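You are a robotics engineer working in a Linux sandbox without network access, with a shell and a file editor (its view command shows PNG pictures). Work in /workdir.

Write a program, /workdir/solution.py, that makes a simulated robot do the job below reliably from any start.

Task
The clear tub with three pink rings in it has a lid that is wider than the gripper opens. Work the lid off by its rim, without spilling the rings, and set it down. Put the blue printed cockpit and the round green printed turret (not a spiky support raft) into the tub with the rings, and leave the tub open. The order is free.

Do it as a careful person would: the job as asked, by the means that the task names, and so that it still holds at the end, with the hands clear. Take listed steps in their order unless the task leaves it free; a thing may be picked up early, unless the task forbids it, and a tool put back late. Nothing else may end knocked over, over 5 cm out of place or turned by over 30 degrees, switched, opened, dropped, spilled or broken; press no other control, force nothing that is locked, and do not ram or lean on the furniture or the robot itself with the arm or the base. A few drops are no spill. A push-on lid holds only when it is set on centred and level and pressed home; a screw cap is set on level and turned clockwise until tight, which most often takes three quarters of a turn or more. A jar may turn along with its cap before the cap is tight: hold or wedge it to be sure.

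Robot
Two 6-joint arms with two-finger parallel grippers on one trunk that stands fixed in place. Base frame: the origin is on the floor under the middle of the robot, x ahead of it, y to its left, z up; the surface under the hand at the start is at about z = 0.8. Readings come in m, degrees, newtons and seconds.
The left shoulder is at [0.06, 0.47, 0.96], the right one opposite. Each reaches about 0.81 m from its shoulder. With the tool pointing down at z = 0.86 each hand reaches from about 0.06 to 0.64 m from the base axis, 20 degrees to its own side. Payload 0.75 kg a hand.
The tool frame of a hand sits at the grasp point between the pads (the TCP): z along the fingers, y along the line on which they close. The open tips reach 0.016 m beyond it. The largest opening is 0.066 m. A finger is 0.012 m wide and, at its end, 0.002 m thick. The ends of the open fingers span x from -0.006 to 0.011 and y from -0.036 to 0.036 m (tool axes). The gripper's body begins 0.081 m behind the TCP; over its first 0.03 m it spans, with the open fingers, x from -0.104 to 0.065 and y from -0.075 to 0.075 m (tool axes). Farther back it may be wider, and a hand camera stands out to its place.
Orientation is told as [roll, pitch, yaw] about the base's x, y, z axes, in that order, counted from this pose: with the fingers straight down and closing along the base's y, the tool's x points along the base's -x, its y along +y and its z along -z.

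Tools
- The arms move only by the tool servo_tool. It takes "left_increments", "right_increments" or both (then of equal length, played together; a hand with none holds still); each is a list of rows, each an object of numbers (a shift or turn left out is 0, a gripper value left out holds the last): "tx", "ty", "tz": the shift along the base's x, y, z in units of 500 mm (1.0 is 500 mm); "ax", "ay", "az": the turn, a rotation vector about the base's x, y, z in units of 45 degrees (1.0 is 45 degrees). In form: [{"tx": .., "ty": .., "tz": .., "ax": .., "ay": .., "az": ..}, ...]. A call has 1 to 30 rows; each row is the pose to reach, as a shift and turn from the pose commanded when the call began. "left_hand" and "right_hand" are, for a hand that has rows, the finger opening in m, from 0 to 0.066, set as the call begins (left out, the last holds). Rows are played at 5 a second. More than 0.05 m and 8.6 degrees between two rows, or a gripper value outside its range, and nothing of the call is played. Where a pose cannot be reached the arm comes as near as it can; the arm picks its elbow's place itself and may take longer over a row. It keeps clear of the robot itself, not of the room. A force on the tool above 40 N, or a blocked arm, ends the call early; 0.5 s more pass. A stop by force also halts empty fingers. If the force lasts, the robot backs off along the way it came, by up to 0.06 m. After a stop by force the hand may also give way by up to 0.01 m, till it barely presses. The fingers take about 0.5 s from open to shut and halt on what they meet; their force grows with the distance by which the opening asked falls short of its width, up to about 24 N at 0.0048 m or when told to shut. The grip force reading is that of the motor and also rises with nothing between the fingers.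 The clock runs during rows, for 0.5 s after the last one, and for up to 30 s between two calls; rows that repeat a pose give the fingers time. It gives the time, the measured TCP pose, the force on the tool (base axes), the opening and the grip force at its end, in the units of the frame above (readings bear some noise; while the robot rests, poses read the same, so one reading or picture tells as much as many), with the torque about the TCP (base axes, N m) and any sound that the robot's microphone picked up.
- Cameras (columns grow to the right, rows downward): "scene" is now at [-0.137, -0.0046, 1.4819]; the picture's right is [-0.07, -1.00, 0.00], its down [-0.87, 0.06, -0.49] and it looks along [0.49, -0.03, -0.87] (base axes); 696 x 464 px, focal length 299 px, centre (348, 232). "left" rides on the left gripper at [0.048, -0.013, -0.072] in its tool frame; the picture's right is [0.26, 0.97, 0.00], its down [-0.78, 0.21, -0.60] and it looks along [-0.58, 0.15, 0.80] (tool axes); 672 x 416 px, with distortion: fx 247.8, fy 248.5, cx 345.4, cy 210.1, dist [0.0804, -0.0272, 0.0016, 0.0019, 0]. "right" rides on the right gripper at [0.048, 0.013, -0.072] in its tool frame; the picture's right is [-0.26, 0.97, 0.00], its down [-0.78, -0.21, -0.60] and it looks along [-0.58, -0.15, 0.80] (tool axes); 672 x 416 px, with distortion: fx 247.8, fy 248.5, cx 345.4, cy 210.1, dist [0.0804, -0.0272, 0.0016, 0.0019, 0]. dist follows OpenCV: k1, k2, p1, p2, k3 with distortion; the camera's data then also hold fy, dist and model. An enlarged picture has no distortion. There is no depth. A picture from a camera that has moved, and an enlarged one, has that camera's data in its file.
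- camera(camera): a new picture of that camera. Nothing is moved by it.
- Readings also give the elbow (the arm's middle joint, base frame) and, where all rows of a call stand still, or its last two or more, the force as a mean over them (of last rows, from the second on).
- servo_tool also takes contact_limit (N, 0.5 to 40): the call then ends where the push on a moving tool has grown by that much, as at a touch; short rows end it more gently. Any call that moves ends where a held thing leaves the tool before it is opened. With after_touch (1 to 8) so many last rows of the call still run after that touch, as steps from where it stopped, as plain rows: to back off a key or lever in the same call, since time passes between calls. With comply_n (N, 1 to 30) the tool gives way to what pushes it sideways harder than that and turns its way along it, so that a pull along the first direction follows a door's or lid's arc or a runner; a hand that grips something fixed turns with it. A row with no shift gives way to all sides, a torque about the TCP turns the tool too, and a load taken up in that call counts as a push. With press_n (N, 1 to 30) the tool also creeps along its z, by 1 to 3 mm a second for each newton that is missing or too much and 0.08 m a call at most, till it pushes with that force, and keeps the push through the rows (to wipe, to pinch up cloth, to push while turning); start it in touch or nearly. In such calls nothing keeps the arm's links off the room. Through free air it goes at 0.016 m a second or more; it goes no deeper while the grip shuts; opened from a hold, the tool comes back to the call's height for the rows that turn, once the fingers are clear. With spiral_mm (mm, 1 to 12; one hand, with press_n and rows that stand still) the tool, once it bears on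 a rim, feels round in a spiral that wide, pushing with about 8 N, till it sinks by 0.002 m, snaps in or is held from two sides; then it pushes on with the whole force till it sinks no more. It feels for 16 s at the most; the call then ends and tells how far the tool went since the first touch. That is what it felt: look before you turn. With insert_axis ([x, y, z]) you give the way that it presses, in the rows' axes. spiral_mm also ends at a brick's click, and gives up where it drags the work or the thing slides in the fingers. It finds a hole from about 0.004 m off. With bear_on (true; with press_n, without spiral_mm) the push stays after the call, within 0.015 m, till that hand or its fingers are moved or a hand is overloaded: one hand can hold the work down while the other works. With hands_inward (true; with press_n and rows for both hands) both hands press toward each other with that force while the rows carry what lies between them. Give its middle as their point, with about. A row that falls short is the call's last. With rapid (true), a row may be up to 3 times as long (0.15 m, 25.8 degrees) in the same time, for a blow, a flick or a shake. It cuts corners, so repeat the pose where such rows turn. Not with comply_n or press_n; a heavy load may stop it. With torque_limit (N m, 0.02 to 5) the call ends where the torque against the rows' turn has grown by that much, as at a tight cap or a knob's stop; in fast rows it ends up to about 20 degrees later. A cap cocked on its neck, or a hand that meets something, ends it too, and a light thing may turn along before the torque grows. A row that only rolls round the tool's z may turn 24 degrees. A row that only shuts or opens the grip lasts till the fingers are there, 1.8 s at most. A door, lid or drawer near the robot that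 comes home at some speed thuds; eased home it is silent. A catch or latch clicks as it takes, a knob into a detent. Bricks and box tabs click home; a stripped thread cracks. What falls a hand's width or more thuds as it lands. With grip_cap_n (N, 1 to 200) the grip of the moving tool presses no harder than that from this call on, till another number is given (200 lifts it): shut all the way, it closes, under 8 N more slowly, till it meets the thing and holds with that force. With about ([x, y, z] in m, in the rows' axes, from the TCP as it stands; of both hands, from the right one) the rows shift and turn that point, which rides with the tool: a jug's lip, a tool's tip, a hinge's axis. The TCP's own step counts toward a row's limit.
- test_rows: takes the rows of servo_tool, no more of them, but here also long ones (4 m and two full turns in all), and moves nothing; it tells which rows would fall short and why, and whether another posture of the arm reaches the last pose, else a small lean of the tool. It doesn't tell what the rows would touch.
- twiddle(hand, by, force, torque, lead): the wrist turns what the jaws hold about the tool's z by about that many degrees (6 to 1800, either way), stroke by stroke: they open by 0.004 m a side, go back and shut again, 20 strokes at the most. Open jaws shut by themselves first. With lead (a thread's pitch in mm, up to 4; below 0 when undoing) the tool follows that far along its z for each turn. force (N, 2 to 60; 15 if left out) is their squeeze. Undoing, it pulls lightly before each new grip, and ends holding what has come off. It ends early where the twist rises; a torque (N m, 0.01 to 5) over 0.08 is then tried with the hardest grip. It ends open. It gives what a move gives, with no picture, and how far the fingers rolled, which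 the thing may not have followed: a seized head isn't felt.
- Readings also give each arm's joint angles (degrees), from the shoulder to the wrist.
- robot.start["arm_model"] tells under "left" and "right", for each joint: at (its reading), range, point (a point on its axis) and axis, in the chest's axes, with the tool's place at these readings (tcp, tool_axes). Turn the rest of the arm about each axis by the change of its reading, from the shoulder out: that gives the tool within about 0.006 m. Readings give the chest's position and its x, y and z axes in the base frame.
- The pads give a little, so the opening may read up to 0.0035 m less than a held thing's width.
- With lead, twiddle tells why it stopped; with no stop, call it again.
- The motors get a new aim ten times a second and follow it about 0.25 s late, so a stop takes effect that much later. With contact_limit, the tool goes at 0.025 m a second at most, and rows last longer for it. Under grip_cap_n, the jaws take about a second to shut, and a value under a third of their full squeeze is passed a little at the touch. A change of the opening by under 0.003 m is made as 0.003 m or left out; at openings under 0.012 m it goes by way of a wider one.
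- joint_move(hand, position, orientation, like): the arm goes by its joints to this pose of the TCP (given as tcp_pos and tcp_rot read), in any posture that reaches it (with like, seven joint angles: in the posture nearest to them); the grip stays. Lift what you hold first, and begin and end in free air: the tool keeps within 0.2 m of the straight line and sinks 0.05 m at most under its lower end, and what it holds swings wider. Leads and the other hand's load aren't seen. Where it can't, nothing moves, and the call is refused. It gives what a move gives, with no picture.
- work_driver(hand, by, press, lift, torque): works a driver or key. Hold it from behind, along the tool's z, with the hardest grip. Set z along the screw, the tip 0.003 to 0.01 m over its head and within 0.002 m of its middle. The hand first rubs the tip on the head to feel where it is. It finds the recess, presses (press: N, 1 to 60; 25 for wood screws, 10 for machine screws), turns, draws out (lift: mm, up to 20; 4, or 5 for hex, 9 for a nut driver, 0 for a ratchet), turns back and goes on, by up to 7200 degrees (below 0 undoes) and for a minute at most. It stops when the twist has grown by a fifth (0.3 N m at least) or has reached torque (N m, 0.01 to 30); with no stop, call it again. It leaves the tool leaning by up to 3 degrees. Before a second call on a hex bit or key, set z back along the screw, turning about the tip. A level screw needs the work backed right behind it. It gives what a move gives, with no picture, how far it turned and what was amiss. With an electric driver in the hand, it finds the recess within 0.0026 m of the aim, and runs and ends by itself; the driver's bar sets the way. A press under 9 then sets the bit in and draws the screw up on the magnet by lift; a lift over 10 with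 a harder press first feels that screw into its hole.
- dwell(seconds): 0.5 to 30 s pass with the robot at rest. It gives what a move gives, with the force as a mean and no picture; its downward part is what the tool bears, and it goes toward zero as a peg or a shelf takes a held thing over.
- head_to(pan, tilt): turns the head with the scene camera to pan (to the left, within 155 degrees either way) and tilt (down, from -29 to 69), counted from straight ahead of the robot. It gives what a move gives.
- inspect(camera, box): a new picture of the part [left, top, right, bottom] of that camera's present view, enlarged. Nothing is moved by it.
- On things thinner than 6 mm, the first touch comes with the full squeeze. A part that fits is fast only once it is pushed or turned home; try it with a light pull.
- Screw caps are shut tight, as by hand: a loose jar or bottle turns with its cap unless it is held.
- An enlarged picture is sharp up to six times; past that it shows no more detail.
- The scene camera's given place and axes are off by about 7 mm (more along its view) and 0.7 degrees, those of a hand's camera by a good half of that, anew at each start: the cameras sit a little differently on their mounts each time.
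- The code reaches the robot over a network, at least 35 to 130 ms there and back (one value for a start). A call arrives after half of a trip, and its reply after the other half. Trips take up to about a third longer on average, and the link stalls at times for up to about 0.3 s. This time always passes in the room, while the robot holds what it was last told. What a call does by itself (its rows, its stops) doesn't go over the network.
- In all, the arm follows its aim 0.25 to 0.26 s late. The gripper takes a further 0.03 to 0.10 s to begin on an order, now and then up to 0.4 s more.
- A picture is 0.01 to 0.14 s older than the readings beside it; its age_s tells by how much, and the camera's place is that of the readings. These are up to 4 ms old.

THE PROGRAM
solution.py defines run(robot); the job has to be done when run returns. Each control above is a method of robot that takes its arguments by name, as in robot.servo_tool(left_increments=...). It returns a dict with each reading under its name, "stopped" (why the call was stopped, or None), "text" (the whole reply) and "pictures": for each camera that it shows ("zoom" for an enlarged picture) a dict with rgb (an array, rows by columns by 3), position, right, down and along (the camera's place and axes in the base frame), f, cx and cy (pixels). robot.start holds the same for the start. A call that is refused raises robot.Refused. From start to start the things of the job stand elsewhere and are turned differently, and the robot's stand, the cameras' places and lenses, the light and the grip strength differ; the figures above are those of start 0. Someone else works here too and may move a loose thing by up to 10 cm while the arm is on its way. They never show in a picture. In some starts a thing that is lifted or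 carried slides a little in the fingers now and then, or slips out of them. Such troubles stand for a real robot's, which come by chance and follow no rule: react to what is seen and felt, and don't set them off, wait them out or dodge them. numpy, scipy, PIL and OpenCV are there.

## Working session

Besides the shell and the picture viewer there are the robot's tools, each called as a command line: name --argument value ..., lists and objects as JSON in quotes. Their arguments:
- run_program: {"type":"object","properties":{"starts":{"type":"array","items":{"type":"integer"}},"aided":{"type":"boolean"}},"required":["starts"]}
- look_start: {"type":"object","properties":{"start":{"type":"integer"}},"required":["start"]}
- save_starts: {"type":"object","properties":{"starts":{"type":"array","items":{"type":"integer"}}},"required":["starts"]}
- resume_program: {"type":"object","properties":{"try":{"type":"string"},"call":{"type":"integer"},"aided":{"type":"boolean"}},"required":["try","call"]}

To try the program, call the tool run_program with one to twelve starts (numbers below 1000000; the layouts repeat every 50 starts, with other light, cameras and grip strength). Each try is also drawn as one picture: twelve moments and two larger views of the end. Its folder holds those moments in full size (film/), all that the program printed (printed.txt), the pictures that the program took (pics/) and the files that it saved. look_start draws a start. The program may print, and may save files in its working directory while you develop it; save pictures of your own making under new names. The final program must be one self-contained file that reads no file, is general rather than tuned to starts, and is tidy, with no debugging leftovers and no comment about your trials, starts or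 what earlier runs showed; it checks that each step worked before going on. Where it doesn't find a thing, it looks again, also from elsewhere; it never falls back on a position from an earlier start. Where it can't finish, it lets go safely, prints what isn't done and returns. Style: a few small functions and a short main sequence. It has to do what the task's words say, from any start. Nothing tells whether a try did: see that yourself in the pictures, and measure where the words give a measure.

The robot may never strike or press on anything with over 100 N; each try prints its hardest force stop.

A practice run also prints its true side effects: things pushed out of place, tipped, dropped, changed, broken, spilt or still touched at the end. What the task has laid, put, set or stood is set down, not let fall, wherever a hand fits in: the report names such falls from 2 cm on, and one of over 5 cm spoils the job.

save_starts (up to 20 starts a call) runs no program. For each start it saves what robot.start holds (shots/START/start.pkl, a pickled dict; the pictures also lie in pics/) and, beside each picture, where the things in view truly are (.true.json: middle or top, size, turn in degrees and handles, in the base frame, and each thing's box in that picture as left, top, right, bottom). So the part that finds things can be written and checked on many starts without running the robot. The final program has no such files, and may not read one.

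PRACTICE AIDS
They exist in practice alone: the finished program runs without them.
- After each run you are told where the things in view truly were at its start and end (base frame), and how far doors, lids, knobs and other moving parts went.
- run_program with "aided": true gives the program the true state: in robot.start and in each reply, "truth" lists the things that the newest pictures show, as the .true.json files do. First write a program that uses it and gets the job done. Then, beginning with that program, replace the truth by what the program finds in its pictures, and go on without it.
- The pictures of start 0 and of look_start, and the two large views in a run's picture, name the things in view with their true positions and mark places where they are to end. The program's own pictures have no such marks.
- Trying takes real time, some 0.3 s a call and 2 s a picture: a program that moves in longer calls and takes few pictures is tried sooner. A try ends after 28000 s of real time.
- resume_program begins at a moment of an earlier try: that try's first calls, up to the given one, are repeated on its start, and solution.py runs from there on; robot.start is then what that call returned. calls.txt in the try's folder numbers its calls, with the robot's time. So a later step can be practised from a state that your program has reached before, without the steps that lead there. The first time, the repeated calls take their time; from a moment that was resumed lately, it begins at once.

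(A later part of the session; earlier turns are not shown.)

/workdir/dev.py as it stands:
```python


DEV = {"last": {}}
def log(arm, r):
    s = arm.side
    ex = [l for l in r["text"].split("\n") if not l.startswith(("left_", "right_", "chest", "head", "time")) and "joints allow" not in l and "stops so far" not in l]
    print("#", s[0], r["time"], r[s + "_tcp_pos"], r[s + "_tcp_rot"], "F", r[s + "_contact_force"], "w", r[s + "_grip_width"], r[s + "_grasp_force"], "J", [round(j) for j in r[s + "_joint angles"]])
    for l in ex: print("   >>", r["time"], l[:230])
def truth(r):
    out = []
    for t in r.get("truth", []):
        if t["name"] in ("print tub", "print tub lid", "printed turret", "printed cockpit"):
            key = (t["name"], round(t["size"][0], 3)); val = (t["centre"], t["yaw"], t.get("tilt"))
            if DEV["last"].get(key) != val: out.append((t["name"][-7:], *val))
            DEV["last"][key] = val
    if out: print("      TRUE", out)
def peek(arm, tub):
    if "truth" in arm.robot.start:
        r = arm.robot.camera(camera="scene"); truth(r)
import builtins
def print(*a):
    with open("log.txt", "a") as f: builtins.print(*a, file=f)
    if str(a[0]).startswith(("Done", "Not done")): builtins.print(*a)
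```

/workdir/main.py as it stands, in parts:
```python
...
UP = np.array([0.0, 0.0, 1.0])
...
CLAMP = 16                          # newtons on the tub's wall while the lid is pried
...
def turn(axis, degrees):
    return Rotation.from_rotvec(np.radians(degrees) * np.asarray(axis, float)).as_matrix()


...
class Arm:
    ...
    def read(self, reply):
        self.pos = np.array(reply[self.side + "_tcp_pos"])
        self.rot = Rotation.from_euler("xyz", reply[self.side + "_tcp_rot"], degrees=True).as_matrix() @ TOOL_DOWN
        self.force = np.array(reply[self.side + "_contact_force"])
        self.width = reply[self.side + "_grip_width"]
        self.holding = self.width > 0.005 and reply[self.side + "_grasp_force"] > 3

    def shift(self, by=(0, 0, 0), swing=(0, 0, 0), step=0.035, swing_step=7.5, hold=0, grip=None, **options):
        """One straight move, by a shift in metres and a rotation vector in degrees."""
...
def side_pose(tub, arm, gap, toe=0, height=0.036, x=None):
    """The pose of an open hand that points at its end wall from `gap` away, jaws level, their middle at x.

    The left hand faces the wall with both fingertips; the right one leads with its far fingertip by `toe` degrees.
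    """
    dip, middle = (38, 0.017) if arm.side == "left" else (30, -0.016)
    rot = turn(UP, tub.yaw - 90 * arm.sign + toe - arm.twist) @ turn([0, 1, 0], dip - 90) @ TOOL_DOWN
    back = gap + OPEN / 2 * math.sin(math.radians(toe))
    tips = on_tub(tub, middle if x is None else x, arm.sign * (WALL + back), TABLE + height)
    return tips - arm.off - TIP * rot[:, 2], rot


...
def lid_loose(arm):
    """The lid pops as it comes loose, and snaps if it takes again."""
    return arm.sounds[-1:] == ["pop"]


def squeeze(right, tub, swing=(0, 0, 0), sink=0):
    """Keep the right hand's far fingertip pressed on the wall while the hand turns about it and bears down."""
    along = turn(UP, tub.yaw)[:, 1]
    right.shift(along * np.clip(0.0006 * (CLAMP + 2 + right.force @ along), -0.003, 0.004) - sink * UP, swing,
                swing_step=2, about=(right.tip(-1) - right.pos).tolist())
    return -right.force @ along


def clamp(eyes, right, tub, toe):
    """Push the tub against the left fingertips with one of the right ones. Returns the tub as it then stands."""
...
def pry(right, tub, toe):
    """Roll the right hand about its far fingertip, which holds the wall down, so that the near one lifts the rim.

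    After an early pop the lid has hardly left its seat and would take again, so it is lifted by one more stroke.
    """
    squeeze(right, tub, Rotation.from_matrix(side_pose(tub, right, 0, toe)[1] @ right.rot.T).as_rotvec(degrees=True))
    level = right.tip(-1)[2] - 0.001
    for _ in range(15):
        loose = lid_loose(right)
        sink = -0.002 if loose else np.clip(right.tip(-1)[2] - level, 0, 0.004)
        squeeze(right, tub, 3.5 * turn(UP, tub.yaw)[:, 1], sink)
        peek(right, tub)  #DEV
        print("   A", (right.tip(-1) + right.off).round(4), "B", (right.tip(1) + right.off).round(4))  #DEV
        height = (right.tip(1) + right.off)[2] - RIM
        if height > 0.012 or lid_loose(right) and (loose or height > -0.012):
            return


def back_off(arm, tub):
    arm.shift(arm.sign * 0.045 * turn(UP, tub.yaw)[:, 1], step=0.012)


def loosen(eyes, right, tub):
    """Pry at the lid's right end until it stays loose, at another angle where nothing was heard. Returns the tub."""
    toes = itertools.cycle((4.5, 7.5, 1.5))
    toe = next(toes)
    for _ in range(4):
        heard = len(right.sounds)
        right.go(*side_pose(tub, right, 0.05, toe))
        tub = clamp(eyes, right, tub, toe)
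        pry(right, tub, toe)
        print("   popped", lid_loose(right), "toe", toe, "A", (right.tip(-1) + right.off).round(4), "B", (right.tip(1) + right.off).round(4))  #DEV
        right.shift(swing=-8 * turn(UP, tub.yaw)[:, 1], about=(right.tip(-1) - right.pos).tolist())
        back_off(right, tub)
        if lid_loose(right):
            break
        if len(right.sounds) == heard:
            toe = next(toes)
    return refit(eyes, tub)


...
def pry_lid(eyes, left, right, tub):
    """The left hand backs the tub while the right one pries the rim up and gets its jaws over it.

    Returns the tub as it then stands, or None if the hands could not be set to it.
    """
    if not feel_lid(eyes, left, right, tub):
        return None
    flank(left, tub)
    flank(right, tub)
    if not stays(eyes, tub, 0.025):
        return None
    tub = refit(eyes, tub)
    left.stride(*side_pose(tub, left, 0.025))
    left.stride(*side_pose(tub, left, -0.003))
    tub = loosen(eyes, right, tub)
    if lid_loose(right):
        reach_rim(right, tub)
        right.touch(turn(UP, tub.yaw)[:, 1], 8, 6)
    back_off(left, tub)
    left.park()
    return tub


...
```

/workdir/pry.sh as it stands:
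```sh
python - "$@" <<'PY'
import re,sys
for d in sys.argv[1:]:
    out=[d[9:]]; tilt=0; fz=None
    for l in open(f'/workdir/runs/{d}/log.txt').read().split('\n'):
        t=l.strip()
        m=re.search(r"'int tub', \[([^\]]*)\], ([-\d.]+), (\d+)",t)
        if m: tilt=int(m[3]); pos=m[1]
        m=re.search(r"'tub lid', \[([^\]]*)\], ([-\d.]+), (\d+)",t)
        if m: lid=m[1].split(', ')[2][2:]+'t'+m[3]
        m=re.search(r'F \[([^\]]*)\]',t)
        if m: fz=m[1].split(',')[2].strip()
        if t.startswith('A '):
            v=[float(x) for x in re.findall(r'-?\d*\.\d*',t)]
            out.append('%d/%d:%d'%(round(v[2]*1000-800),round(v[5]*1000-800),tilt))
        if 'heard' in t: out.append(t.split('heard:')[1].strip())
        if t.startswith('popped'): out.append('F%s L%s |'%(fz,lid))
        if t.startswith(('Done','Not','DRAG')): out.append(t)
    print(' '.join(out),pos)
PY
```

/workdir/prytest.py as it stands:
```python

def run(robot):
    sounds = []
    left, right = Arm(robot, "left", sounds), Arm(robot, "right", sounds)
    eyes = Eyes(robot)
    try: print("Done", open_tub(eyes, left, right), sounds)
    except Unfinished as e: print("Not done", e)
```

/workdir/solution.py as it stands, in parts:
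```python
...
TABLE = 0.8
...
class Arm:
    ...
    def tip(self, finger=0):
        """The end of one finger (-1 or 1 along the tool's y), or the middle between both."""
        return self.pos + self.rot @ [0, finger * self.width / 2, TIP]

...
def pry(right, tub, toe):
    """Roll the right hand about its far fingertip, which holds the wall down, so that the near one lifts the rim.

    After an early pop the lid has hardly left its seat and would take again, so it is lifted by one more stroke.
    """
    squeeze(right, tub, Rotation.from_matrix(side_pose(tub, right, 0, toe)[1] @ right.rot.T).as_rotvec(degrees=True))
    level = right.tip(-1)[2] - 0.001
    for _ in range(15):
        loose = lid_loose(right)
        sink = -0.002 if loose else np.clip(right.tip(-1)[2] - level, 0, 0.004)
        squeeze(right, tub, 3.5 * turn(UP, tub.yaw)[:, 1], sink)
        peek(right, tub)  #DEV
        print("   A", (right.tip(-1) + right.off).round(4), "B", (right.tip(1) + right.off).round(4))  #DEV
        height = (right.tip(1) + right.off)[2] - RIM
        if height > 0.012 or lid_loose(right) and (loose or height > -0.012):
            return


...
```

run_program --starts '[283,333,5033]' --aided true

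```text
start 283: the program ran to its end; ended at 267 s after 203 calls; force stops 0; side effects: none; picture: runs/052_start283/film.png
truly, at the start (base frame, m): print tub middle [0.43, -0.15, 0.836], turned -90.0 degrees; printed cockpit middle [0.391, 0.086, 0.812], turned -115.0 degrees; printed turret middle [0.496, 0.221, 0.814], turned 33.0 degrees; print tub lid middle [0.43, -0.15, 0.87], turned -90.0 degrees; printed collar middle [0.393, -0.203, 0.825], turned -91.0 degrees; printed collar middle [0.393, -0.151, 0.825], turned -91.0 degrees; printed collar middle [0.394, -0.099, 0.825], turned -91.0 degrees; support raft middle [0.585, 0.155, 0.81], turned -110.0 degrees; turret print middle [0.69, 0.082, 0.921], turned -90.0 degrees; cockpit print middle [0.69, 0.02, 0.918], turned -90.0 degrees
truly, at the end (base frame, m): print tub middle [0.431, -0.146, 0.836], turned -89.0 degrees; printed cockpit middle [0.391, 0.086, 0.812], turned -115.0 degrees; printed turret middle [0.496, 0.221, 0.814], turned 33.0 degrees; print tub lid middle [0.437, -0.399, 0.805], turned -89.0 degrees; printed collar middle [0.394, -0.2, 0.825], turned -90.0 degrees; printed collar middle [0.394, -0.148, 0.825], turned -90.0 degrees; support raft middle [0.585, -0.375, 0.812], turned -50.0 degrees; masking tape middle [0.59, -0.525, 0.809], turned -90.0 degrees; printed collar middle [0.394, -0.096, 0.825], turned -90.0 degrees; sponge middle [0.61, -0.61, 0.816]
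truly, parts that move: kitchen scale tare button slides from 0 (shut) to 2 (open) mm: -0 at the start, -0 to -0 on the way, -0 at the end; stirrer knob turns from 0 (shut) to 180 (open) degrees: 0 at the start, 0 to 0 on the way, 0 at the end
Done True ['pop']

start 333: the program ran to its end; ended at 139 s after 140 calls; force stops 0; side effects: none; picture: runs/052_start333/film.png
truly, at the start (base frame, m): print tub middle [0.43, -0.15, 0.836], turned -90.0 degrees; printed cockpit middle [0.391, 0.086, 0.812], turned -115.0 degrees; printed turret middle [0.496, 0.221, 0.814], turned 33.0 degrees; print tub lid middle [0.43, -0.15, 0.87], turned -90.0 degrees; printed collar middle [0.393, -0.151, 0.825], turned -91.0 degrees; printed collar middle [0.394, -0.099, 0.825], turned -91.0 degrees; printed collar middle [0.393, -0.203, 0.825], turned -91.0 degrees; support raft middle [0.585, 0.155, 0.81], turned -110.0 degrees; turret print middle [0.69, 0.082, 0.921], turned -90.0 degrees; cockpit print middle [0.69, 0.02, 0.918], turned -90.0 degrees; loaded build plate middle [0.69, 0.05, 0.856], turned -90.0 degrees; plastic scraper middle [0.648, -0.109, 0.803], turned -15.0 degrees; support raft middle [0.585, -0.375, 0.812], turned -50.0 degrees; printed hull middle [0.65, -0.28, 0.815], turned -90.0 degrees; printed cockpit middle [0.67, 0.26, 0.814], turned -70.0 degrees
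truly, at the end (base frame, m): print tub middle [0.429, -0.147, 0.836], turned -90.0 degrees; printed cockpit middle [0.391, 0.086, 0.812], turned -115.0 degrees; printed turret middle [0.496, 0.221, 0.814], turned 33.0 degrees; print tub lid middle [0.439, -0.397, 0.805], turned -90.0 degrees; printed collar middle [0.391, -0.2, 0.825], turned -91.0 degrees; printed collar middle [0.392, -0.149, 0.825], turned -92.0 degrees; support raft middle [0.585, -0.375, 0.812], turned -50.0 degrees; masking tape middle [0.59, -0.525, 0.809], turned -90.0 degrees; printed collar middle [0.393, -0.096, 0.825], turned -91.0 degrees; sponge middle [0.61, -0.61, 0.816]
truly, parts that move: kitchen scale tare button slides from 0 (shut) to 2 (open) mm: -0 at the start, -0 to -0 on the way, -0 at the end; stirrer knob turns from 0 (shut) to 180 (open) degrees: 0 at the start, 0 to 0 on the way, 0 at the end
Done True ['pop']

start 5033: the program ran to its end; ended at 149 s after 156 calls; force stops 0; side effects: none; picture: runs/052_start5033/film.png
truly, at the start (base frame, m): print tub middle [0.43, -0.15, 0.836], turned -90.0 degrees; printed cockpit middle [0.391, 0.086, 0.812], turned -115.0 degrees; printed turret middle [0.496, 0.221, 0.814], turned 33.0 degrees; print tub lid middle [0.43, -0.15, 0.87], turned -90.0 degrees; printed collar middle [0.393, -0.151, 0.825], turned -91.0 degrees; printed collar middle [0.393, -0.203, 0.825], turned -91.0 degrees; printed collar middle [0.394, -0.099, 0.825], turned -91.0 degrees; support raft middle [0.585, 0.155, 0.81], turned -110.0 degrees; support raft middle [0.585, -0.375, 0.812], turned -50.0 degrees; plastic scraper middle [0.648, -0.11, 0.803], turned -15.0 degrees; turret print middle [0.69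, 0.082, 0.921], turned -90.0 degrees; printed hull middle [0.65, -0.28, 0.815], turned -90.0 degrees; cockpit print middle [0.69, 0.02, 0.918], turned -90.0 degrees
truly, at the end (base frame, m): print tub middle [0.438, -0.145, 0.836], turned -89.0 degrees; printed cockpit middle [0.391, 0.086, 0.812], turned -115.0 degrees; printed turret middle [0.496, 0.221, 0.814], turned 33.0 degrees; print tub lid middle [0.438, -0.397, 0.805], turned -89.0 degrees; printed collar middle [0.399, -0.199, 0.825], turned -91.0 degrees; printed collar middle [0.4, -0.146, 0.825], turned -91.0 degrees; support raft middle [0.585, -0.375, 0.812], turned -50.0 degrees; masking tape middle [0.59, -0.525, 0.809], turned -90.0 degrees; printed collar middle [0.401, -0.094, 0.825], turned -91.0 degrees; sponge middle [0.61, -0.61, 0.816]
truly, parts that move: kitchen scale tare button slides from 0 (shut) to 2 (open) mm: -0 at the start, -0 to -0 on the way, -0 at the end; stirrer knob turns from 0 (shut) to 180 (open) degrees: 0 at the start, 0 to 0 on the way, 0 at the end
Done True ['pop']
```

```bash
cd /workdir && ./pry.sh $(ls runs | grep ^052)
```

```text
283 34/38:0 34/42:0 34/46:0 34/49:0 34/53:0 35/57:1 36/61:3 pop 34/63:0 F9.5 L873t2 | Done True ['pop'] 0.431, -0.146, 0.836
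333 34/37:1 33/41:1 33/44:1 33/48:1 33/52:1 33/56:1 35/60:2 36/65:4 pop 33/66:1 F4.7 L875t2 | Done True ['pop'] 0.429, -0.147, 0.836
5033 40/43:2 38/44:2 37/47:1 37/51:1 36/54:1 37/58:1 36/61:3 38/66:5 39/71:7 41/75:9 41/78:11 38/79:11 38/81:12 36/83:13 37/86:15 F9.1 L885t15 | pop Done True ['pop'] 0.438, -0.145, 0.836
```

```bash
cd /workdir && python - <<'E'
s=open('main.py').read()
s=s.replace("def loosen(eyes, right, tub):","def loosen(eyes, left, right, tub):").replace("tub = loosen(eyes, right, tub)","tub = loosen(eyes, left, right, tub)")
s=s.replace("""        tub = clamp(eyes, right, tub, toe)
        pry(right, tub, toe)
""","""        tub = clamp(eyes, right, tub, toe)
        left.shift(-0.01 * UP, step=0.003)
        pry(right, tub, toe)
        left.shift(hold=1)  #DEV
""")
s=s.replace("""        back_off(right, tub)
        if lid_loose(right):
            break
""","""        back_off(right, tub)
        left.shift(0.01 * UP)
        if lid_loose(right):
            break
""")
open('v2.py','w').write(s)
E
diff main.py v2.py; cat v2.py dev.py prytest.py > solution.py
```

```text
537c537
< def loosen(eyes, right, tub):
---
> def loosen(eyes, left, right, tub):
544a545
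>         left.shift(-0.01 * UP, step=0.003)
545a547
>         left.shift(hold=1)  #DEV
548a551
>         left.shift(0.01 * UP)
656c659
<     tub = loosen(eyes, right, tub)
---
>     tub = loosen(eyes, left, right, tub)
```

run_program --starts '[233,333,5033]' --aided true

```text
start 233: the program ran to its end; ended at 430 s after 473 calls; force stops 0; side effects: none; picture: runs/053_start233/film.png
truly, at the start (base frame, m): print tub middle [0.43, -0.15, 0.836], turned -90.0 degrees; printed cockpit middle [0.391, 0.086, 0.812], turned -115.0 degrees; printed turret middle [0.496, 0.221, 0.814], turned 33.0 degrees; print tub lid middle [0.43, -0.15, 0.87], turned -90.0 degrees; printed collar middle [0.393, -0.151, 0.825], turned -91.0 degrees; printed collar middle [0.393, -0.203, 0.825], turned -91.0 degrees; printed collar middle [0.394, -0.099, 0.825], turned -91.0 degrees; support raft middle [0.585, 0.155, 0.81], turned -110.0 degrees; support raft middle [0.585, -0.375, 0.812], turned -50.0 degrees; turret print middle [0.69, 0.082, 0.921], turned -90.0 degrees; plastic scraper middle [0.648, -0.109, 0.803], turned -15.0 degrees; printed hull middle [0.65, -0.28, 0.815], turned -90.0 degrees; cockpit print middle [0.69, 0.02, 0.918], turned -90.0 degrees; loaded build plate middle [0.69, 0.05, 0.856], turned -90.0 degrees
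truly, at the end (base frame, m): print tub middle [0.471, -0.172, 0.836], turned -91.0 degrees; printed cockpit middle [0.391, 0.086, 0.812], turned -115.0 degrees; printed turret middle [0.496, 0.221, 0.814], turned 33.0 degrees; print tub lid middle [0.452, -0.419, 0.805], turned -91.0 degrees; support raft middle [0.588, -0.373, 0.812], turned -42.0 degrees; masking tape middle [0.59, -0.525, 0.809], turned -90.0 degrees; printed collar middle [0.523, -0.201, 0.825], turned -91.0 degrees; sponge middle [0.61, -0.61, 0.816]
truly, parts that move: kitchen scale tare button slides from 0 (shut) to 2 (open) mm: -0 at the start, -0 to -0 on the way, -0 at the end; stirrer knob turns from 0 (shut) to 180 (open) degrees: 0 at the start, 0 to 0 on the way, 0 at the end
Done True ['pop']

start 333: the program ran to its end; ended at 149 s after 148 calls; force stops 0; side effects: none; picture: runs/053_start333/film.png
truly, at the start (base frame, m): print tub middle [0.43, -0.15, 0.836], turned -90.0 degrees; printed cockpit middle [0.391, 0.086, 0.812], turned -115.0 degrees; printed turret middle [0.496, 0.221, 0.814], turned 33.0 degrees; print tub lid middle [0.43, -0.15, 0.87], turned -90.0 degrees; printed collar middle [0.393, -0.151, 0.825], turned -91.0 degrees; printed collar middle [0.394, -0.099, 0.825], turned -91.0 degrees; printed collar middle [0.393, -0.203, 0.825], turned -91.0 degrees; support raft middle [0.585, 0.155, 0.81], turned -110.0 degrees; turret print middle [0.69, 0.082, 0.921], turned -90.0 degrees; cockpit print middle [0.69, 0.02, 0.918], turned -90.0 degrees; loaded build plate middle [0.69, 0.05, 0.856], turned -90.0 degrees; plastic scraper middle [0.648, -0.109, 0.803], turned -15.0 degrees; support raft middle [0.585, -0.375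, 0.812], turned -50.0 degrees; printed hull middle [0.65, -0.28, 0.815], turned -90.0 degrees; printed cockpit middle [0.67, 0.26, 0.814], turned -70.0 degrees
truly, at the end (base frame, m): print tub middle [0.435, -0.144, 0.836], turned -90.0 degrees; printed cockpit middle [0.391, 0.086, 0.812], turned -115.0 degrees; printed turret middle [0.496, 0.221, 0.814], turned 33.0 degrees; print tub lid middle [0.429, -0.385, 0.805], turned -89.0 degrees; printed collar middle [0.398, -0.197, 0.825], turned -91.0 degrees; support raft middle [0.585, -0.375, 0.812], turned -50.0 degrees; printed collar middle [0.398, -0.145, 0.825], turned -91.0 degrees; masking tape middle [0.59, -0.525, 0.809], turned -90.0 degrees; sponge middle [0.61, -0.61, 0.816]; printed collar middle [0.4, -0.093, 0.825], turned -91.0 degrees
truly, parts that move: kitchen scale tare button slides from 0 (shut) to 2 (open) mm: -0 at the start, -0 to -0 on the way, -0 at the end; stirrer knob turns from 0 (shut) to 180 (open) degrees: 0 at the start, 0 to 0 on the way, 0 at the end
Done True ['pop']

start 5033: the program ran to its end; ended at 243 s after 272 calls; force stops 0; side effects: none; picture: runs/053_start5033/film.png
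truly, at the start (base frame, m): print tub middle [0.43, -0.15, 0.836], turned -90.0 degrees; printed cockpit middle [0.391, 0.086, 0.812], turned -115.0 degrees; printed turret middle [0.496, 0.221, 0.814], turned 33.0 degrees; print tub lid middle [0.43, -0.15, 0.87], turned -90.0 degrees; printed collar middle [0.393, -0.151, 0.825], turned -91.0 degrees; printed collar middle [0.393, -0.203, 0.825], turned -91.0 degrees; printed collar middle [0.394, -0.099, 0.825], turned -91.0 degrees; support raft middle [0.585, 0.155, 0.81], turned -110.0 degrees; support raft middle [0.585, -0.375, 0.812], turned -50.0 degrees; plastic scraper middle [0.648, -0.11, 0.803], turned -15.0 degrees; turret print middle [0.69, 0.082, 0.921], turned -90.0 degrees; printed hull middle [0.65, -0.28, 0.815], turned -90.0 degrees; cockpit print middle [0.69, 0.02, 0.918], turned -90.0 degrees
truly, at the end (base frame, m): print tub middle [0.438, -0.136, 0.836], turned -89.0 degrees; printed cockpit middle [0.391, 0.086, 0.812], turned -115.0 degrees; printed turret middle [0.496, 0.221, 0.814], turned 33.0 degrees; print tub lid middle [0.462, -0.384, 0.805], turned -87.0 degrees; support raft middle [0.585, -0.375, 0.812], turned -50.0 degrees; masking tape middle [0.59, -0.525, 0.809], turned -90.0 degrees; printed collar middle [0.491, -0.189, 0.825], turned -90.0 degrees; sponge middle [0.61, -0.61, 0.816]
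truly, parts that move: kitchen scale tare button slides from 0 (shut) to 2 (open) mm: -0 at the start, -0 to -0 on the way, -0 at the end; stirrer knob turns from 0 (shut) to 180 (open) degrees: 0 at the start, 0 to 0 on the way, 0 at the end
Done True ['pop']
```

```bash
cd /workdir && ./pry.sh $(ls runs | grep ^053); for d in runs/053_*; do grep '^# l' $d/log.txt | sed -n 17,24p | cut -c1-120; echo; done
```

```text
233 37/40:1 36/44:1 36/48:1 36/51:1 36/55:1 36/59:1 37/63:4 38/66:6 39/72:9 39/73:9 38/76:11 35/77:11 35/79:13 34/82:14 34/84:15 F2.7 L885t15 | 47/49:3 45/51:3 46/56:3 46/59:3 46/64:3 46/67:3 45/70:3 46/74:3 45/77:3 45/80:2 45/83:2 45/86:2 F2.5 L873t2 | 45/48:3 43/49:6 43/54:9 44/58:11 44/62:13 44/66:12 44/69:12 43/72:12 44/76:13 44/79:15 43/81:16 42/84:18 42/87:20 F1.3 L888t20 | 46/49:3 47/53:4 47/57:4 47/61:4 47/65:4 48/69:4 47/72:4 48/76:6 47/79:9 45/80:12 44/83:11 45/87:11 F1.2 L882t11 | 39/41:2 39/45:2 39/50:2 39/53:2 39/57:2 39/61:2 39/64:2 39/67:3 40/72:6 39/75:9 40/78:11 41/82:13 39/83:10 38/85:2 F2.9 L872t2 | 49/50:5 48/54:4 48/57:4 48/61:4 49/65:5 48/68:4 48/72:4 47/75:4 47/78:4 46/81:4 47/85:4 F2.0 L875t4 | 44/46:3 44/49:5 40/49:8 39/52:8 40/56:9 38/58:8 37/61:8 37/64:9 37/68:9 37/72:11 38/76:12 36/77:13 36/80:14 34/80:15 pop 37/87:15 F1.2 L885t15 | Done True ['pop'] 0.471, -0.172, 0.836
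333 36/39:1 35/42:0 35/46:1 36/51:1 35/53:1 35/58:1 35/61:1 36/64:4 38/70:6 pop 34/70:0 F2.5 L876t3 | Done True ['pop'] 0.435, -0.144, 0.836
5033 39/41:2 39/45:2 38/48:2 38/51:2 38/56:2 38/59:2 39/64:2 40/68:3 39/71:6 39/74:9 40/78:12 40/80:13 38/82:14 39/85:15 F1.6 L885t15 | 43/46:2 42/48:2 41/52:2 42/56:2 42/59:2 41/63:2 42/67:2 42/70:2 42/74:2 42/78:2 42/81:2 42/83:2 42/85:1 F2.1 L872t1 | 43/46:2 42/50:1 42/54:2 43/58:2 43/61:4 44/66:7 43/69:9 44/73:12 44/76:13 42/78:13 pop 41/81:13 F1.9 L885t14 | DRAGGED [ 0.016 -0.008] DRAGGED [-0.01   0.021] DRAGGED [ 0.003 -0.004] DRAGGED [ 0.    -0.008] Done True ['pop'] 0.438, -0.136, 0.836
# l 53.1 [0.4574, -0.0388, 0.8585] [0.5, -52.1, -89.8] F [-14.4, 14.5, 3.3] w 0.0561 0.0 J [42, 48, 0, 70, 62, 41, -90]
# l 53.9 [0.4601, -0.0476, 0.8583] [0.2, -51.7, -89.3] F [-15.5, 15.7, 3.8] w 0.0561 0.1 J [42, 49, 0, 66, 60, 41, -86]
# l 69.7 [0.4707, -0.0387, 0.846] [0.4, -51.1, -88.7] F [2.4, 8.3, 4.3] w 0.0561 0.0 J [41, 50, 0, 66, 60, 41, -87]
# l 87.5 [0.4767, -0.0304, 0.8369] [0.4, -50.4, -88.2] F [-4.0, 18.9, 2.7] w 0.0561 0.7 J [40, 51, 0, 66, 60, 41, -88]
# l 90.5 [0.4574, -0.0464, 0.8381] [-2.0, -50.6, -87.3] F [-5.4, 5.9, -5.1] w 0.0561 0.0 J [42, 51, 0, 66, 60, 41, -86]
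# l 107.2 [0.4718, -0.0358, 0.8408] [-0.4, -50.6, -87.7] F [0.7, 13.1, 3.6] w 0.0561 0.0 J [41, 51, 0, 66, 60, 41, -87]
# l 121.5 [0.4768, -0.0297, 0.8357] [-0.2, -50.3, -87.4] F [-3.5, 18.8, 2.5] w 0.0561 0.0 J [40, 51, 0, 66, 60, 41, -87]
# l 124.5 [0.4579, -0.0462, 0.8375] [-1.9, -50.6, -87.4] F [-6.9, 5.6, -4.8] w 0.0561 0.0 J [42, 51, 0, 66, 60, 41, -86]

# l 51.3 [0.4591, -0.0395, 0.8579] [0.6, -52.1, -88.7] F [-16.1, 14.8, 4.3] w 0.056 0.1 J [42, 48, 0, 70, 63, 40, -89]
# l 52.1 [0.4571, -0.0503, 0.8583] [0.1, -51.9, -88.4] F [-16.3, 15.5, 3.8] w 0.056 0.2 J [43, 49, 0, 67, 61, 40, -86]
# l 68.8 [0.4683, -0.0404, 0.8443] [0.6, -50.8, -87.9] F [-3.4, 14.0, 4.6] w 0.056 0.0 J [42, 50, 0, 67, 60, 40, -87]
# l 81.4 [0.4747, -0.0329, 0.8377] [0.9, -50.3, -87.9] F [-3.8, 20.6, 2.5] w 0.056 0.3 J [41, 51, 0, 67, 60, 40, -87]
# l 84.7 [0.4549, -0.0494, 0.8391] [-1.6, -50.6, -87.0] F [-6.8, 5.7, -5.0] w 0.056 0.1 J [43, 51, 0, 67, 60, 40, -86]
# l 99.4 [0.4541, -0.0081, 0.8392] [-1.8, -50.7, -87.1] F [16.0, -14.6, -8.7] w 0.056 0.0 J [40, 46, 0, 77, 66, 40, -95]
# l 101.4 [0.4568, -0.01, 0.965] [-2.6, -50.4, -86.4] F [-2.4, 1.5, -7.9] w 0.056 0.1 J [39, 36, 0, 69, 50, 50, -73]
# l 105.1 [0.2816, 0.4473, 1.0875] [1.5, -0.8, -2.0] F [1.4, -0.9, -7.9] w 0.066 0.0 J [7, -26, 0, 110, -2, 95, 5]

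# l 52.1 [0.4612, -0.0302, 0.8593] [-0.1, -51.7, -89.1] F [-16.4, 13.3, 3.5] w 0.0561 0.0 J [41, 47, 0, 70, 62, 42, -90]
# l 52.9 [0.4582, -0.0391, 0.8568] [0.3, -52.1, -89.7] F [-15.4, 14.1, 3.9] w 0.0561 0.0 J [42, 48, 0, 69, 62, 41, -90]
# l 53.6 [0.4598, -0.048, 0.8584] [-0.1, -52.2, -89.1] F [-16.5, 14.1, 3.5] w 0.0561 0.1 J [42, 49, 0, 66, 61, 41, -87]
# l 70.1 [0.4699, -0.0376, 0.8419] [-0.5, -51.1, -88.0] F [-16.3, 24.9, 5.0] w 0.0561 0.1 J [41, 51, 0, 66, 61, 41, -87]
# l 87.0 [0.4771, -0.0313, 0.8362] [0.2, -50.6, -88.2] F [-3.1, 19.0, 1.6] w 0.0561 0.4 J [40, 51, 0, 66, 60, 41, -88]
# l 90.1 [0.4593, -0.0484, 0.8399] [-1.9, -51.1, -87.6] F [-7.6, 7.2, -4.4] w 0.0561 0.1 J [42, 52, 0, 65, 61, 41, -86]
# l 107.8 [0.4724, -0.037, 0.8399] [-0.6, -50.9, -87.7] F [-0.3, 12.9, 2.4] w 0.0561 0.0 J [41, 51, 0, 66, 60, 41, -87]
# l 123.7 [0.4777, -0.0304, 0.8347] [0.0, -50.5, -87.8] F [-1.7, 19.0, 2.1] w 0.0561 0.1 J [40, 52, 0, 66, 60, 41, -88]
```

```bash
cd /workdir && python - <<'E'
s=open('main.py').read()
s=s.replace("def squeeze(right, tub, swing=(0, 0, 0), sink=0):","def squeeze(right, tub, swing=(0, 0, 0), sink=0, more=0):")
s=s.replace("(CLAMP + 2 + right.force @ along)","(CLAMP + 2 + more + right.force @ along)")
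s=s.replace("    for _ in range(15):\n        loose","    for stroke in range(15):\n        loose")
s=s.replace("squeeze(right, tub, 3.5 * turn(UP, tub.yaw)[:, 1], sink)","squeeze(right, tub, 3.5 * turn(UP, tub.yaw)[:, 1], sink, 0 if loose else np.clip(3 * (stroke - 3), 0, 9))")
s=s.replace("""        pry(right, tub, toe)
""","""        Arm.left.shift(hold=1)  #DEV
        pry(right, tub, toe)
        Arm.left.shift(hold=1)  #DEV
""")
s=s.replace("    tub = loosen(eyes, right, tub)","    Arm.left = left  #DEV\n    tub = loosen(eyes, right, tub)")
open('v3.py','w').write(s)
E
diff main.py v3.py; cat v3.py dev.py prytest.py > solution.py
```

```text
496c496
< def squeeze(right, tub, swing=(0, 0, 0), sink=0):
---
> def squeeze(right, tub, swing=(0, 0, 0), sink=0, more=0):
499c499
<     right.shift(along * np.clip(0.0006 * (CLAMP + 2 + right.force @ along), -0.003, 0.004) - sink * UP, swing,
---
>     right.shift(along * np.clip(0.0006 * (CLAMP + 2 + more + right.force @ along), -0.003, 0.004) - sink * UP, swing,
522c522
<     for _ in range(15):
---
>     for stroke in range(15):
525c525
<         squeeze(right, tub, 3.5 * turn(UP, tub.yaw)[:, 1], sink)
---
>         squeeze(right, tub, 3.5 * turn(UP, tub.yaw)[:, 1], sink, 0 if loose else np.clip(3 * (stroke - 3), 0, 9))
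544a545
>         Arm.left.shift(hold=1)  #DEV
545a547
>         Arm.left.shift(hold=1)  #DEV
655a658
>     Arm.left = left  #DEV
```

run_program --starts '[233,283,5033]' --aided true

```text
start 233: the program ran to its end; ended at 145 s after 146 calls; force stops 0; side effects: none; picture: runs/054_start233/film.png
truly, at the start (base frame, m): print tub middle [0.43, -0.15, 0.836], turned -90.0 degrees; printed cockpit middle [0.391, 0.086, 0.812], turned -115.0 degrees; printed turret middle [0.496, 0.221, 0.814], turned 33.0 degrees; print tub lid middle [0.43, -0.15, 0.87], turned -90.0 degrees; printed collar middle [0.393, -0.151, 0.825], turned -91.0 degrees; printed collar middle [0.393, -0.203, 0.825], turned -91.0 degrees; printed collar middle [0.394, -0.099, 0.825], turned -91.0 degrees; support raft middle [0.585, 0.155, 0.81], turned -110.0 degrees; support raft middle [0.585, -0.375, 0.812], turned -50.0 degrees; turret print middle [0.69, 0.082, 0.921], turned -90.0 degrees; plastic scraper middle [0.648, -0.109, 0.803], turned -15.0 degrees; printed hull middle [0.65, -0.28, 0.815], turned -90.0 degrees; cockpit print middle [0.69, 0.02, 0.918], turned -90.0 degrees; loaded build plate middle [0.69, 0.05, 0.856], turned -90.0 degrees
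truly, at the end (base frame, m): print tub middle [0.425, -0.141, 0.836], turned -88.0 degrees; printed cockpit middle [0.391, 0.086, 0.812], turned -115.0 degrees; printed turret middle [0.496, 0.221, 0.814], turned 33.0 degrees; print tub lid middle [0.442, -0.382, 0.805], turned -85.0 degrees; printed collar middle [0.39, -0.196, 0.825], turned -89.0 degrees; printed collar middle [0.389, -0.143, 0.825], turned -89.0 degrees; support raft middle [0.585, -0.375, 0.812], turned -50.0 degrees; masking tape middle [0.59, -0.525, 0.809], turned -90.0 degrees; printed collar middle [0.388, -0.091, 0.825], turned -89.0 degrees
truly, parts that move: kitchen scale tare button slides from 0 (shut) to 2 (open) mm: -0 at the start, -0 to -0 on the way, -0 at the end; stirrer knob turns from 0 (shut) to 180 (open) degrees: 0 at the start, 0 to 0 on the way, 0 at the end
Done True ['pop']

start 283: the program ran to its end; ended at 176 s after 188 calls; force stops 0; side effects: none; picture: runs/054_start283/film.png
truly, at the start (base frame, m): print tub middle [0.43, -0.15, 0.836], turned -90.0 degrees; printed cockpit middle [0.391, 0.086, 0.812], turned -115.0 degrees; printed turret middle [0.496, 0.221, 0.814], turned 33.0 degrees; print tub lid middle [0.43, -0.15, 0.87], turned -90.0 degrees; printed collar middle [0.393, -0.203, 0.825], turned -91.0 degrees; printed collar middle [0.393, -0.151, 0.825], turned -91.0 degrees; printed collar middle [0.394, -0.099, 0.825], turned -91.0 degrees; support raft middle [0.585, 0.155, 0.81], turned -110.0 degrees; turret print middle [0.69, 0.082, 0.921], turned -90.0 degrees; cockpit print middle [0.69, 0.02, 0.918], turned -90.0 degrees
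truly, at the end (base frame, m): print tub middle [0.427, -0.138, 0.836], turned -90.0 degrees; printed cockpit middle [0.391, 0.086, 0.812], turned -115.0 degrees; printed turret middle [0.496, 0.221, 0.814], turned 33.0 degrees; print tub lid middle [0.443, -0.38, 0.805], turned -88.0 degrees; support raft middle [0.585, -0.375, 0.812], turned -50.0 degrees; printed collar middle [0.48, -0.191, 0.825], turned -90.0 degrees; masking tape middle [0.59, -0.525, 0.809], turned -90.0 degrees; printed collar middle [0.48, -0.138, 0.825], turned -90.0 degrees; sponge middle [0.61, -0.61, 0.816]
truly, parts that move: kitchen scale tare button slides from 0 (shut) to 2 (open) mm: -0 at the start, -0 to -0 on the way, -0 at the end; stirrer knob turns from 0 (shut) to 180 (open) degrees: 0 at the start, 0 to 0 on the way, 0 at the end
Done True ['pop']

start 5033: the program ran to its end; ended at 148 s after 149 calls; force stops 0; side effects: none; picture: runs/054_start5033/film.png
truly, at the start (base frame, m): print tub middle [0.43, -0.15, 0.836], turned -90.0 degrees; printed cockpit middle [0.391, 0.086, 0.812], turned -115.0 degrees; printed turret middle [0.496, 0.221, 0.814], turned 33.0 degrees; print tub lid middle [0.43, -0.15, 0.87], turned -90.0 degrees; printed collar middle [0.393, -0.151, 0.825], turned -91.0 degrees; printed collar middle [0.393, -0.203, 0.825], turned -91.0 degrees; printed collar middle [0.394, -0.099, 0.825], turned -91.0 degrees; support raft middle [0.585, 0.155, 0.81], turned -110.0 degrees; support raft middle [0.585, -0.375, 0.812], turned -50.0 degrees; plastic scraper middle [0.648, -0.11, 0.803], turned -15.0 degrees; turret print middle [0.69, 0.082, 0.921], turned -90.0 degrees; printed hull middle [0.65, -0.28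, 0.815], turned -90.0 degrees; cockpit print middle [0.69, 0.02, 0.918], turned -90.0 degrees
truly, at the end (base frame, m): print tub middle [0.424, -0.14, 0.836], turned -89.0 degrees; printed cockpit middle [0.391, 0.086, 0.812], turned -115.0 degrees; printed turret middle [0.496, 0.221, 0.814], turned 33.0 degrees; print tub lid middle [0.439, -0.383, 0.805], turned -88.0 degrees; printed collar middle [0.389, -0.194, 0.825], turned -90.0 degrees; support raft middle [0.585, -0.375, 0.812], turned -50.0 degrees; printed collar middle [0.388, -0.141, 0.825], turned -90.0 degrees; masking tape middle [0.59, -0.525, 0.809], turned -90.0 degrees; printed collar middle [0.389, -0.089, 0.825], turned -90.0 degrees; sponge middle [0.61, -0.61, 0.816]
truly, parts that move: kitchen scale tare button slides from 0 (shut) to 2 (open) mm: -0 at the start, -0 to -0 on the way, -0 at the end; stirrer knob turns from 0 (shut) to 180 (open) degrees: 0 at the start, 0 to 0 on the way, 0 at the end
Done True ['pop']
```

```bash
cd /workdir && ./pry.sh $(ls runs | grep ^054); for d in runs/054_*; do grep '^# l' $d/log.txt | sed -n 18,21p | cut -c1-120; grep -B3 popped $d/log.txt | grep '^# r' | cut -c1-100; grep '>>' $d/log.txt; echo; done
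```

```text
233 37/40:2 36/43:2 36/47:1 36/52:1 36/54:1 36/58:3 38/63:6 39/67:8 40/71:10 pop 33/69:1 F2.7 L877t4 | Done True ['pop'] 0.425, -0.141, 0.836
283 42/44:4 41/47:3 40/50:3 40/54:3 40/58:3 40/61:2 39/64:3 40/68:6 40/72:9 40/75:11 41/79:14 43/83:16 44/87:18 F2.3 L888t18 | pop DRAGGED [0.002 0.014] DRAGGED [ 0.001 -0.001] DRAGGED [ 0.002 -0.004] DRAGGED [0.001 0.003] DRAGGED [ 0.    -0.013] Done True ['pop'] 0.427, -0.138, 0.836
5033 36/39:2 36/43:2 35/46:2 35/50:1 35/54:1 34/57:2 35/61:4 37/66:7 38/70:9 40/74:11 pop 32/71:0 F2.6 L877t4 | Done True ['pop'] 0.424, -0.14, 0.836
# l 54.2 [0.4607, -0.0474, 0.858] [0.1, -52.0, -88.5] F [-16.1, 17.4, 4.9] w 0.0561 0.1 J [42, 49, 0, 67, 61, 40, -86]
# l 69.9 [0.4712, -0.038, 0.854] [0.7, -51.3, -88.0] F [-3.0, 12.6, 2.2] w 0.0561 0.1 J [41, 49, 0, 67, 60, 40, -86]
# l 82.4 [0.4832, -0.0243, 0.8462] [1.6, -50.2, -88.1] F [-2.0, 22.4, 2.7] w 0.0561 0.0 J [40, 50, 0, 67, 59, 40, -87]
# l 97.6 [0.4539, -0.0054, 0.8396] [-1.9, -51.1, -87.1] F [16.4, -13.7, -7.4] w 0.0561 0.0 J [39, 45, 0, 78, 67, 41, -96
   >> 81.4 heard: pop

# l 54.3 [0.4571, -0.0478, 0.859] [-0.1, -51.7, -88.2] F [-15.7, 15.1, 3.5] w 0.0559 0.0 J [43, 48, 0, 68, 61, 40, -86]
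# l 69.9 [0.4694, -0.0376, 0.8536] [0.2, -51.2, -87.5] F [-6.6, 16.6, 3.3] w 0.0559 0.1 J [41, 49, 0, 67, 60, 40, -86]
# l 85.9 [0.4813, -0.0231, 0.8446] [0.9, -50.0, -87.4] F [-4.2, 25.0, 2.3] w 0.0559 0.1 J [40, 50, 0, 68, 59, 40, -87]
# l 101.8 [0.4531, -0.0063, 0.8402] [-2.0, -50.9, -86.9] F [14.5, -13.7, -8.9] w 0.0559 0.0 J [39, 45, 0, 78, 66, 40, -9
   >> 86.8 heard: pop

# l 53.4 [0.4591, -0.0387, 0.8582] [0.3, -51.8, -89.6] F [-15.3, 15.0, 3.9] w 0.0561 0.1 J [42, 48, 0, 69, 62, 41, -89]
# l 54.1 [0.4589, -0.0488, 0.8572] [0.2, -51.8, -89.4] F [-17.3, 16.8, 4.3] w 0.0561 0.2 J [42, 49, 0, 66, 60, 41, -86]
# l 69.9 [0.4709, -0.0376, 0.8525] [0.6, -51.2, -89.1] F [-5.5, 15.3, 3.2] w 0.0561 0.0 J [41, 50, 0, 66, 60, 42, -87]
# l 83.3 [0.4826, -0.0237, 0.8445] [1.4, -50.0, -89.1] F [-3.4, 23.8, 2.6] w 0.0561 0.1 J [39, 50, 0, 66, 59, 42, -87]
   >> 82.3 heard: pop
```

```bash
cd /workdir && python - <<'E'
s=open('v3.py').read()
s=s.replace('dip, middle = (38, 0.017) if arm.side == "left" else (30, -0.016)','dip, middle = (38, 0.005) if arm.side == "left" else (30, -0.022)')
s=s.replace("level = right.tip(-1)[2] - 0.001","level = TABLE + 0.031 - right.off[2]")
s=s.replace("0 if loose else np.clip(3 * (stroke - 3), 0, 9)","0 if loose else np.clip(2 * (stroke - 4), 0, 6)")
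open('v4.py','w').write(s)
E
diff v3.py v4.py; cat v4.py dev.py prytest.py > solution.py
```

```text
437c437
<     dip, middle = (38, 0.017) if arm.side == "left" else (30, -0.016)
---
>     dip, middle = (38, 0.005) if arm.side == "left" else (30, -0.022)
521c521
<     level = right.tip(-1)[2] - 0.001
---
>     level = TABLE + 0.031 - right.off[2]
525c525
<         squeeze(right, tub, 3.5 * turn(UP, tub.yaw)[:, 1], sink, 0 if loose else np.clip(3 * (stroke - 3), 0, 9))
---
>         squeeze(right, tub, 3.5 * turn(UP, tub.yaw)[:, 1], sink, 0 if loose else np.clip(2 * (stroke - 4), 0, 6))
```

run_program --starts '[233,283,5033]' --aided true

```text
start 233: the program ran to its end; ended at 142 s after 144 calls; force stops 0; side effects: none; picture: runs/055_start233/film.png
truly, at the start (base frame, m): print tub middle [0.43, -0.15, 0.836], turned -90.0 degrees; printed cockpit middle [0.391, 0.086, 0.812], turned -115.0 degrees; printed turret middle [0.496, 0.221, 0.814], turned 33.0 degrees; print tub lid middle [0.43, -0.15, 0.87], turned -90.0 degrees; printed collar middle [0.393, -0.151, 0.825], turned -91.0 degrees; printed collar middle [0.393, -0.203, 0.825], turned -91.0 degrees; printed collar middle [0.394, -0.099, 0.825], turned -91.0 degrees; support raft middle [0.585, 0.155, 0.81], turned -110.0 degrees; support raft middle [0.585, -0.375, 0.812], turned -50.0 degrees; turret print middle [0.69, 0.082, 0.921], turned -90.0 degrees; plastic scraper middle [0.648, -0.109, 0.803], turned -15.0 degrees; printed hull middle [0.65, -0.28, 0.815], turned -90.0 degrees; cockpit print middle [0.69, 0.02, 0.918], turned -90.0 degrees; loaded build plate middle [0.69, 0.05, 0.856], turned -90.0 degrees
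truly, at the end (base frame, m): print tub middle [0.43, -0.144, 0.836], turned -91.0 degrees; printed cockpit middle [0.391, 0.086, 0.812], turned -115.0 degrees; printed turret middle [0.496, 0.221, 0.814], turned 33.0 degrees; print tub lid middle [0.44, -0.396, 0.805], turned -90.0 degrees; printed collar middle [0.392, -0.197, 0.825], turned -92.0 degrees; support raft middle [0.585, -0.375, 0.812], turned -50.0 degrees; printed collar middle [0.394, -0.144, 0.825], turned -92.0 degrees; masking tape middle [0.59, -0.525, 0.809], turned -90.0 degrees; printed collar middle [0.395, -0.092, 0.825], turned -92.0 degrees; sponge middle [0.61, -0.61, 0.816]
truly, parts that move: kitchen scale tare button slides from 0 (shut) to 2 (open) mm: -0 at the start, -0 to -0 on the way, -0 at the end; stirrer knob turns from 0 (shut) to 180 (open) degrees: 0 at the start, 0 to 0 on the way, 0 at the end
Done True ['pop']

start 283: the program ran to its end; ended at 147 s after 146 calls; force stops 0; side effects: none; picture: runs/055_start283/film.png
truly, at the start (base frame, m): print tub middle [0.43, -0.15, 0.836], turned -90.0 degrees; printed cockpit middle [0.391, 0.086, 0.812], turned -115.0 degrees; printed turret middle [0.496, 0.221, 0.814], turned 33.0 degrees; print tub lid middle [0.43, -0.15, 0.87], turned -90.0 degrees; printed collar middle [0.393, -0.203, 0.825], turned -91.0 degrees; printed collar middle [0.393, -0.151, 0.825], turned -91.0 degrees; printed collar middle [0.394, -0.099, 0.825], turned -91.0 degrees; support raft middle [0.585, 0.155, 0.81], turned -110.0 degrees; turret print middle [0.69, 0.082, 0.921], turned -90.0 degrees; cockpit print middle [0.69, 0.02, 0.918], turned -90.0 degrees
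truly, at the end (base frame, m): print tub middle [0.432, -0.145, 0.836], turned -90.0 degrees; printed cockpit middle [0.391, 0.086, 0.812], turned -115.0 degrees; printed turret middle [0.496, 0.221, 0.814], turned 33.0 degrees; print tub lid middle [0.447, -0.397, 0.805], turned -89.0 degrees; printed collar middle [0.395, -0.199, 0.825], turned -91.0 degrees; printed collar middle [0.395, -0.146, 0.825], turned -91.0 degrees; support raft middle [0.585, -0.375, 0.812], turned -50.0 degrees; masking tape middle [0.59, -0.525, 0.809], turned -90.0 degrees; printed collar middle [0.396, -0.094, 0.825], turned -91.0 degrees; sponge middle [0.61, -0.61, 0.816]
truly, parts that move: kitchen scale tare button slides from 0 (shut) to 2 (open) mm: -0 at the start, -0 to -0 on the way, -0 at the end; stirrer knob turns from 0 (shut) to 180 (open) degrees: 0 at the start, 0 to 0 on the way, 0 at the end
Done True ['pop']

start 5033: the program ran to its end; ended at 146 s after 148 calls; force stops 0; side effects: none; picture: runs/055_start5033/film.png
truly, at the start (base frame, m): print tub middle [0.43, -0.15, 0.836], turned -90.0 degrees; printed cockpit middle [0.391, 0.086, 0.812], turned -115.0 degrees; printed turret middle [0.496, 0.221, 0.814], turned 33.0 degrees; print tub lid middle [0.43, -0.15, 0.87], turned -90.0 degrees; printed collar middle [0.393, -0.151, 0.825], turned -91.0 degrees; printed collar middle [0.393, -0.203, 0.825], turned -91.0 degrees; printed collar middle [0.394, -0.099, 0.825], turned -91.0 degrees; support raft middle [0.585, 0.155, 0.81], turned -110.0 degrees; support raft middle [0.585, -0.375, 0.812], turned -50.0 degrees; plastic scraper middle [0.648, -0.11, 0.803], turned -15.0 degrees; turret print middle [0.69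, 0.082, 0.921], turned -90.0 degrees; printed hull middle [0.65, -0.28, 0.815], turned -90.0 degrees; cockpit print middle [0.69, 0.02, 0.918], turned -90.0 degrees
truly, at the end (base frame, m): print tub middle [0.431, -0.145, 0.836], turned -91.0 degrees; printed cockpit middle [0.391, 0.086, 0.812], turned -115.0 degrees; printed turret middle [0.496, 0.221, 0.814], turned 33.0 degrees; print tub lid middle [0.439, -0.398, 0.805], turned -91.0 degrees; printed collar middle [0.393, -0.198, 0.825], turned -92.0 degrees; support raft middle [0.585, -0.375, 0.812], turned -50.0 degrees; printed collar middle [0.395, -0.145, 0.825], turned -92.0 degrees; masking tape middle [0.59, -0.525, 0.809], turned -90.0 degrees; sponge middle [0.61, -0.61, 0.816]; printed collar middle [0.396, -0.094, 0.825], turned -92.0 degrees
truly, parts that move: kitchen scale tare button slides from 0 (shut) to 2 (open) mm: -0 at the start, -0 to -0 on the way, -0 at the end; stirrer knob turns from 0 (shut) to 180 (open) degrees: 0 at the start, 0 to 0 on the way, 0 at the end
Done True ['pop']
```

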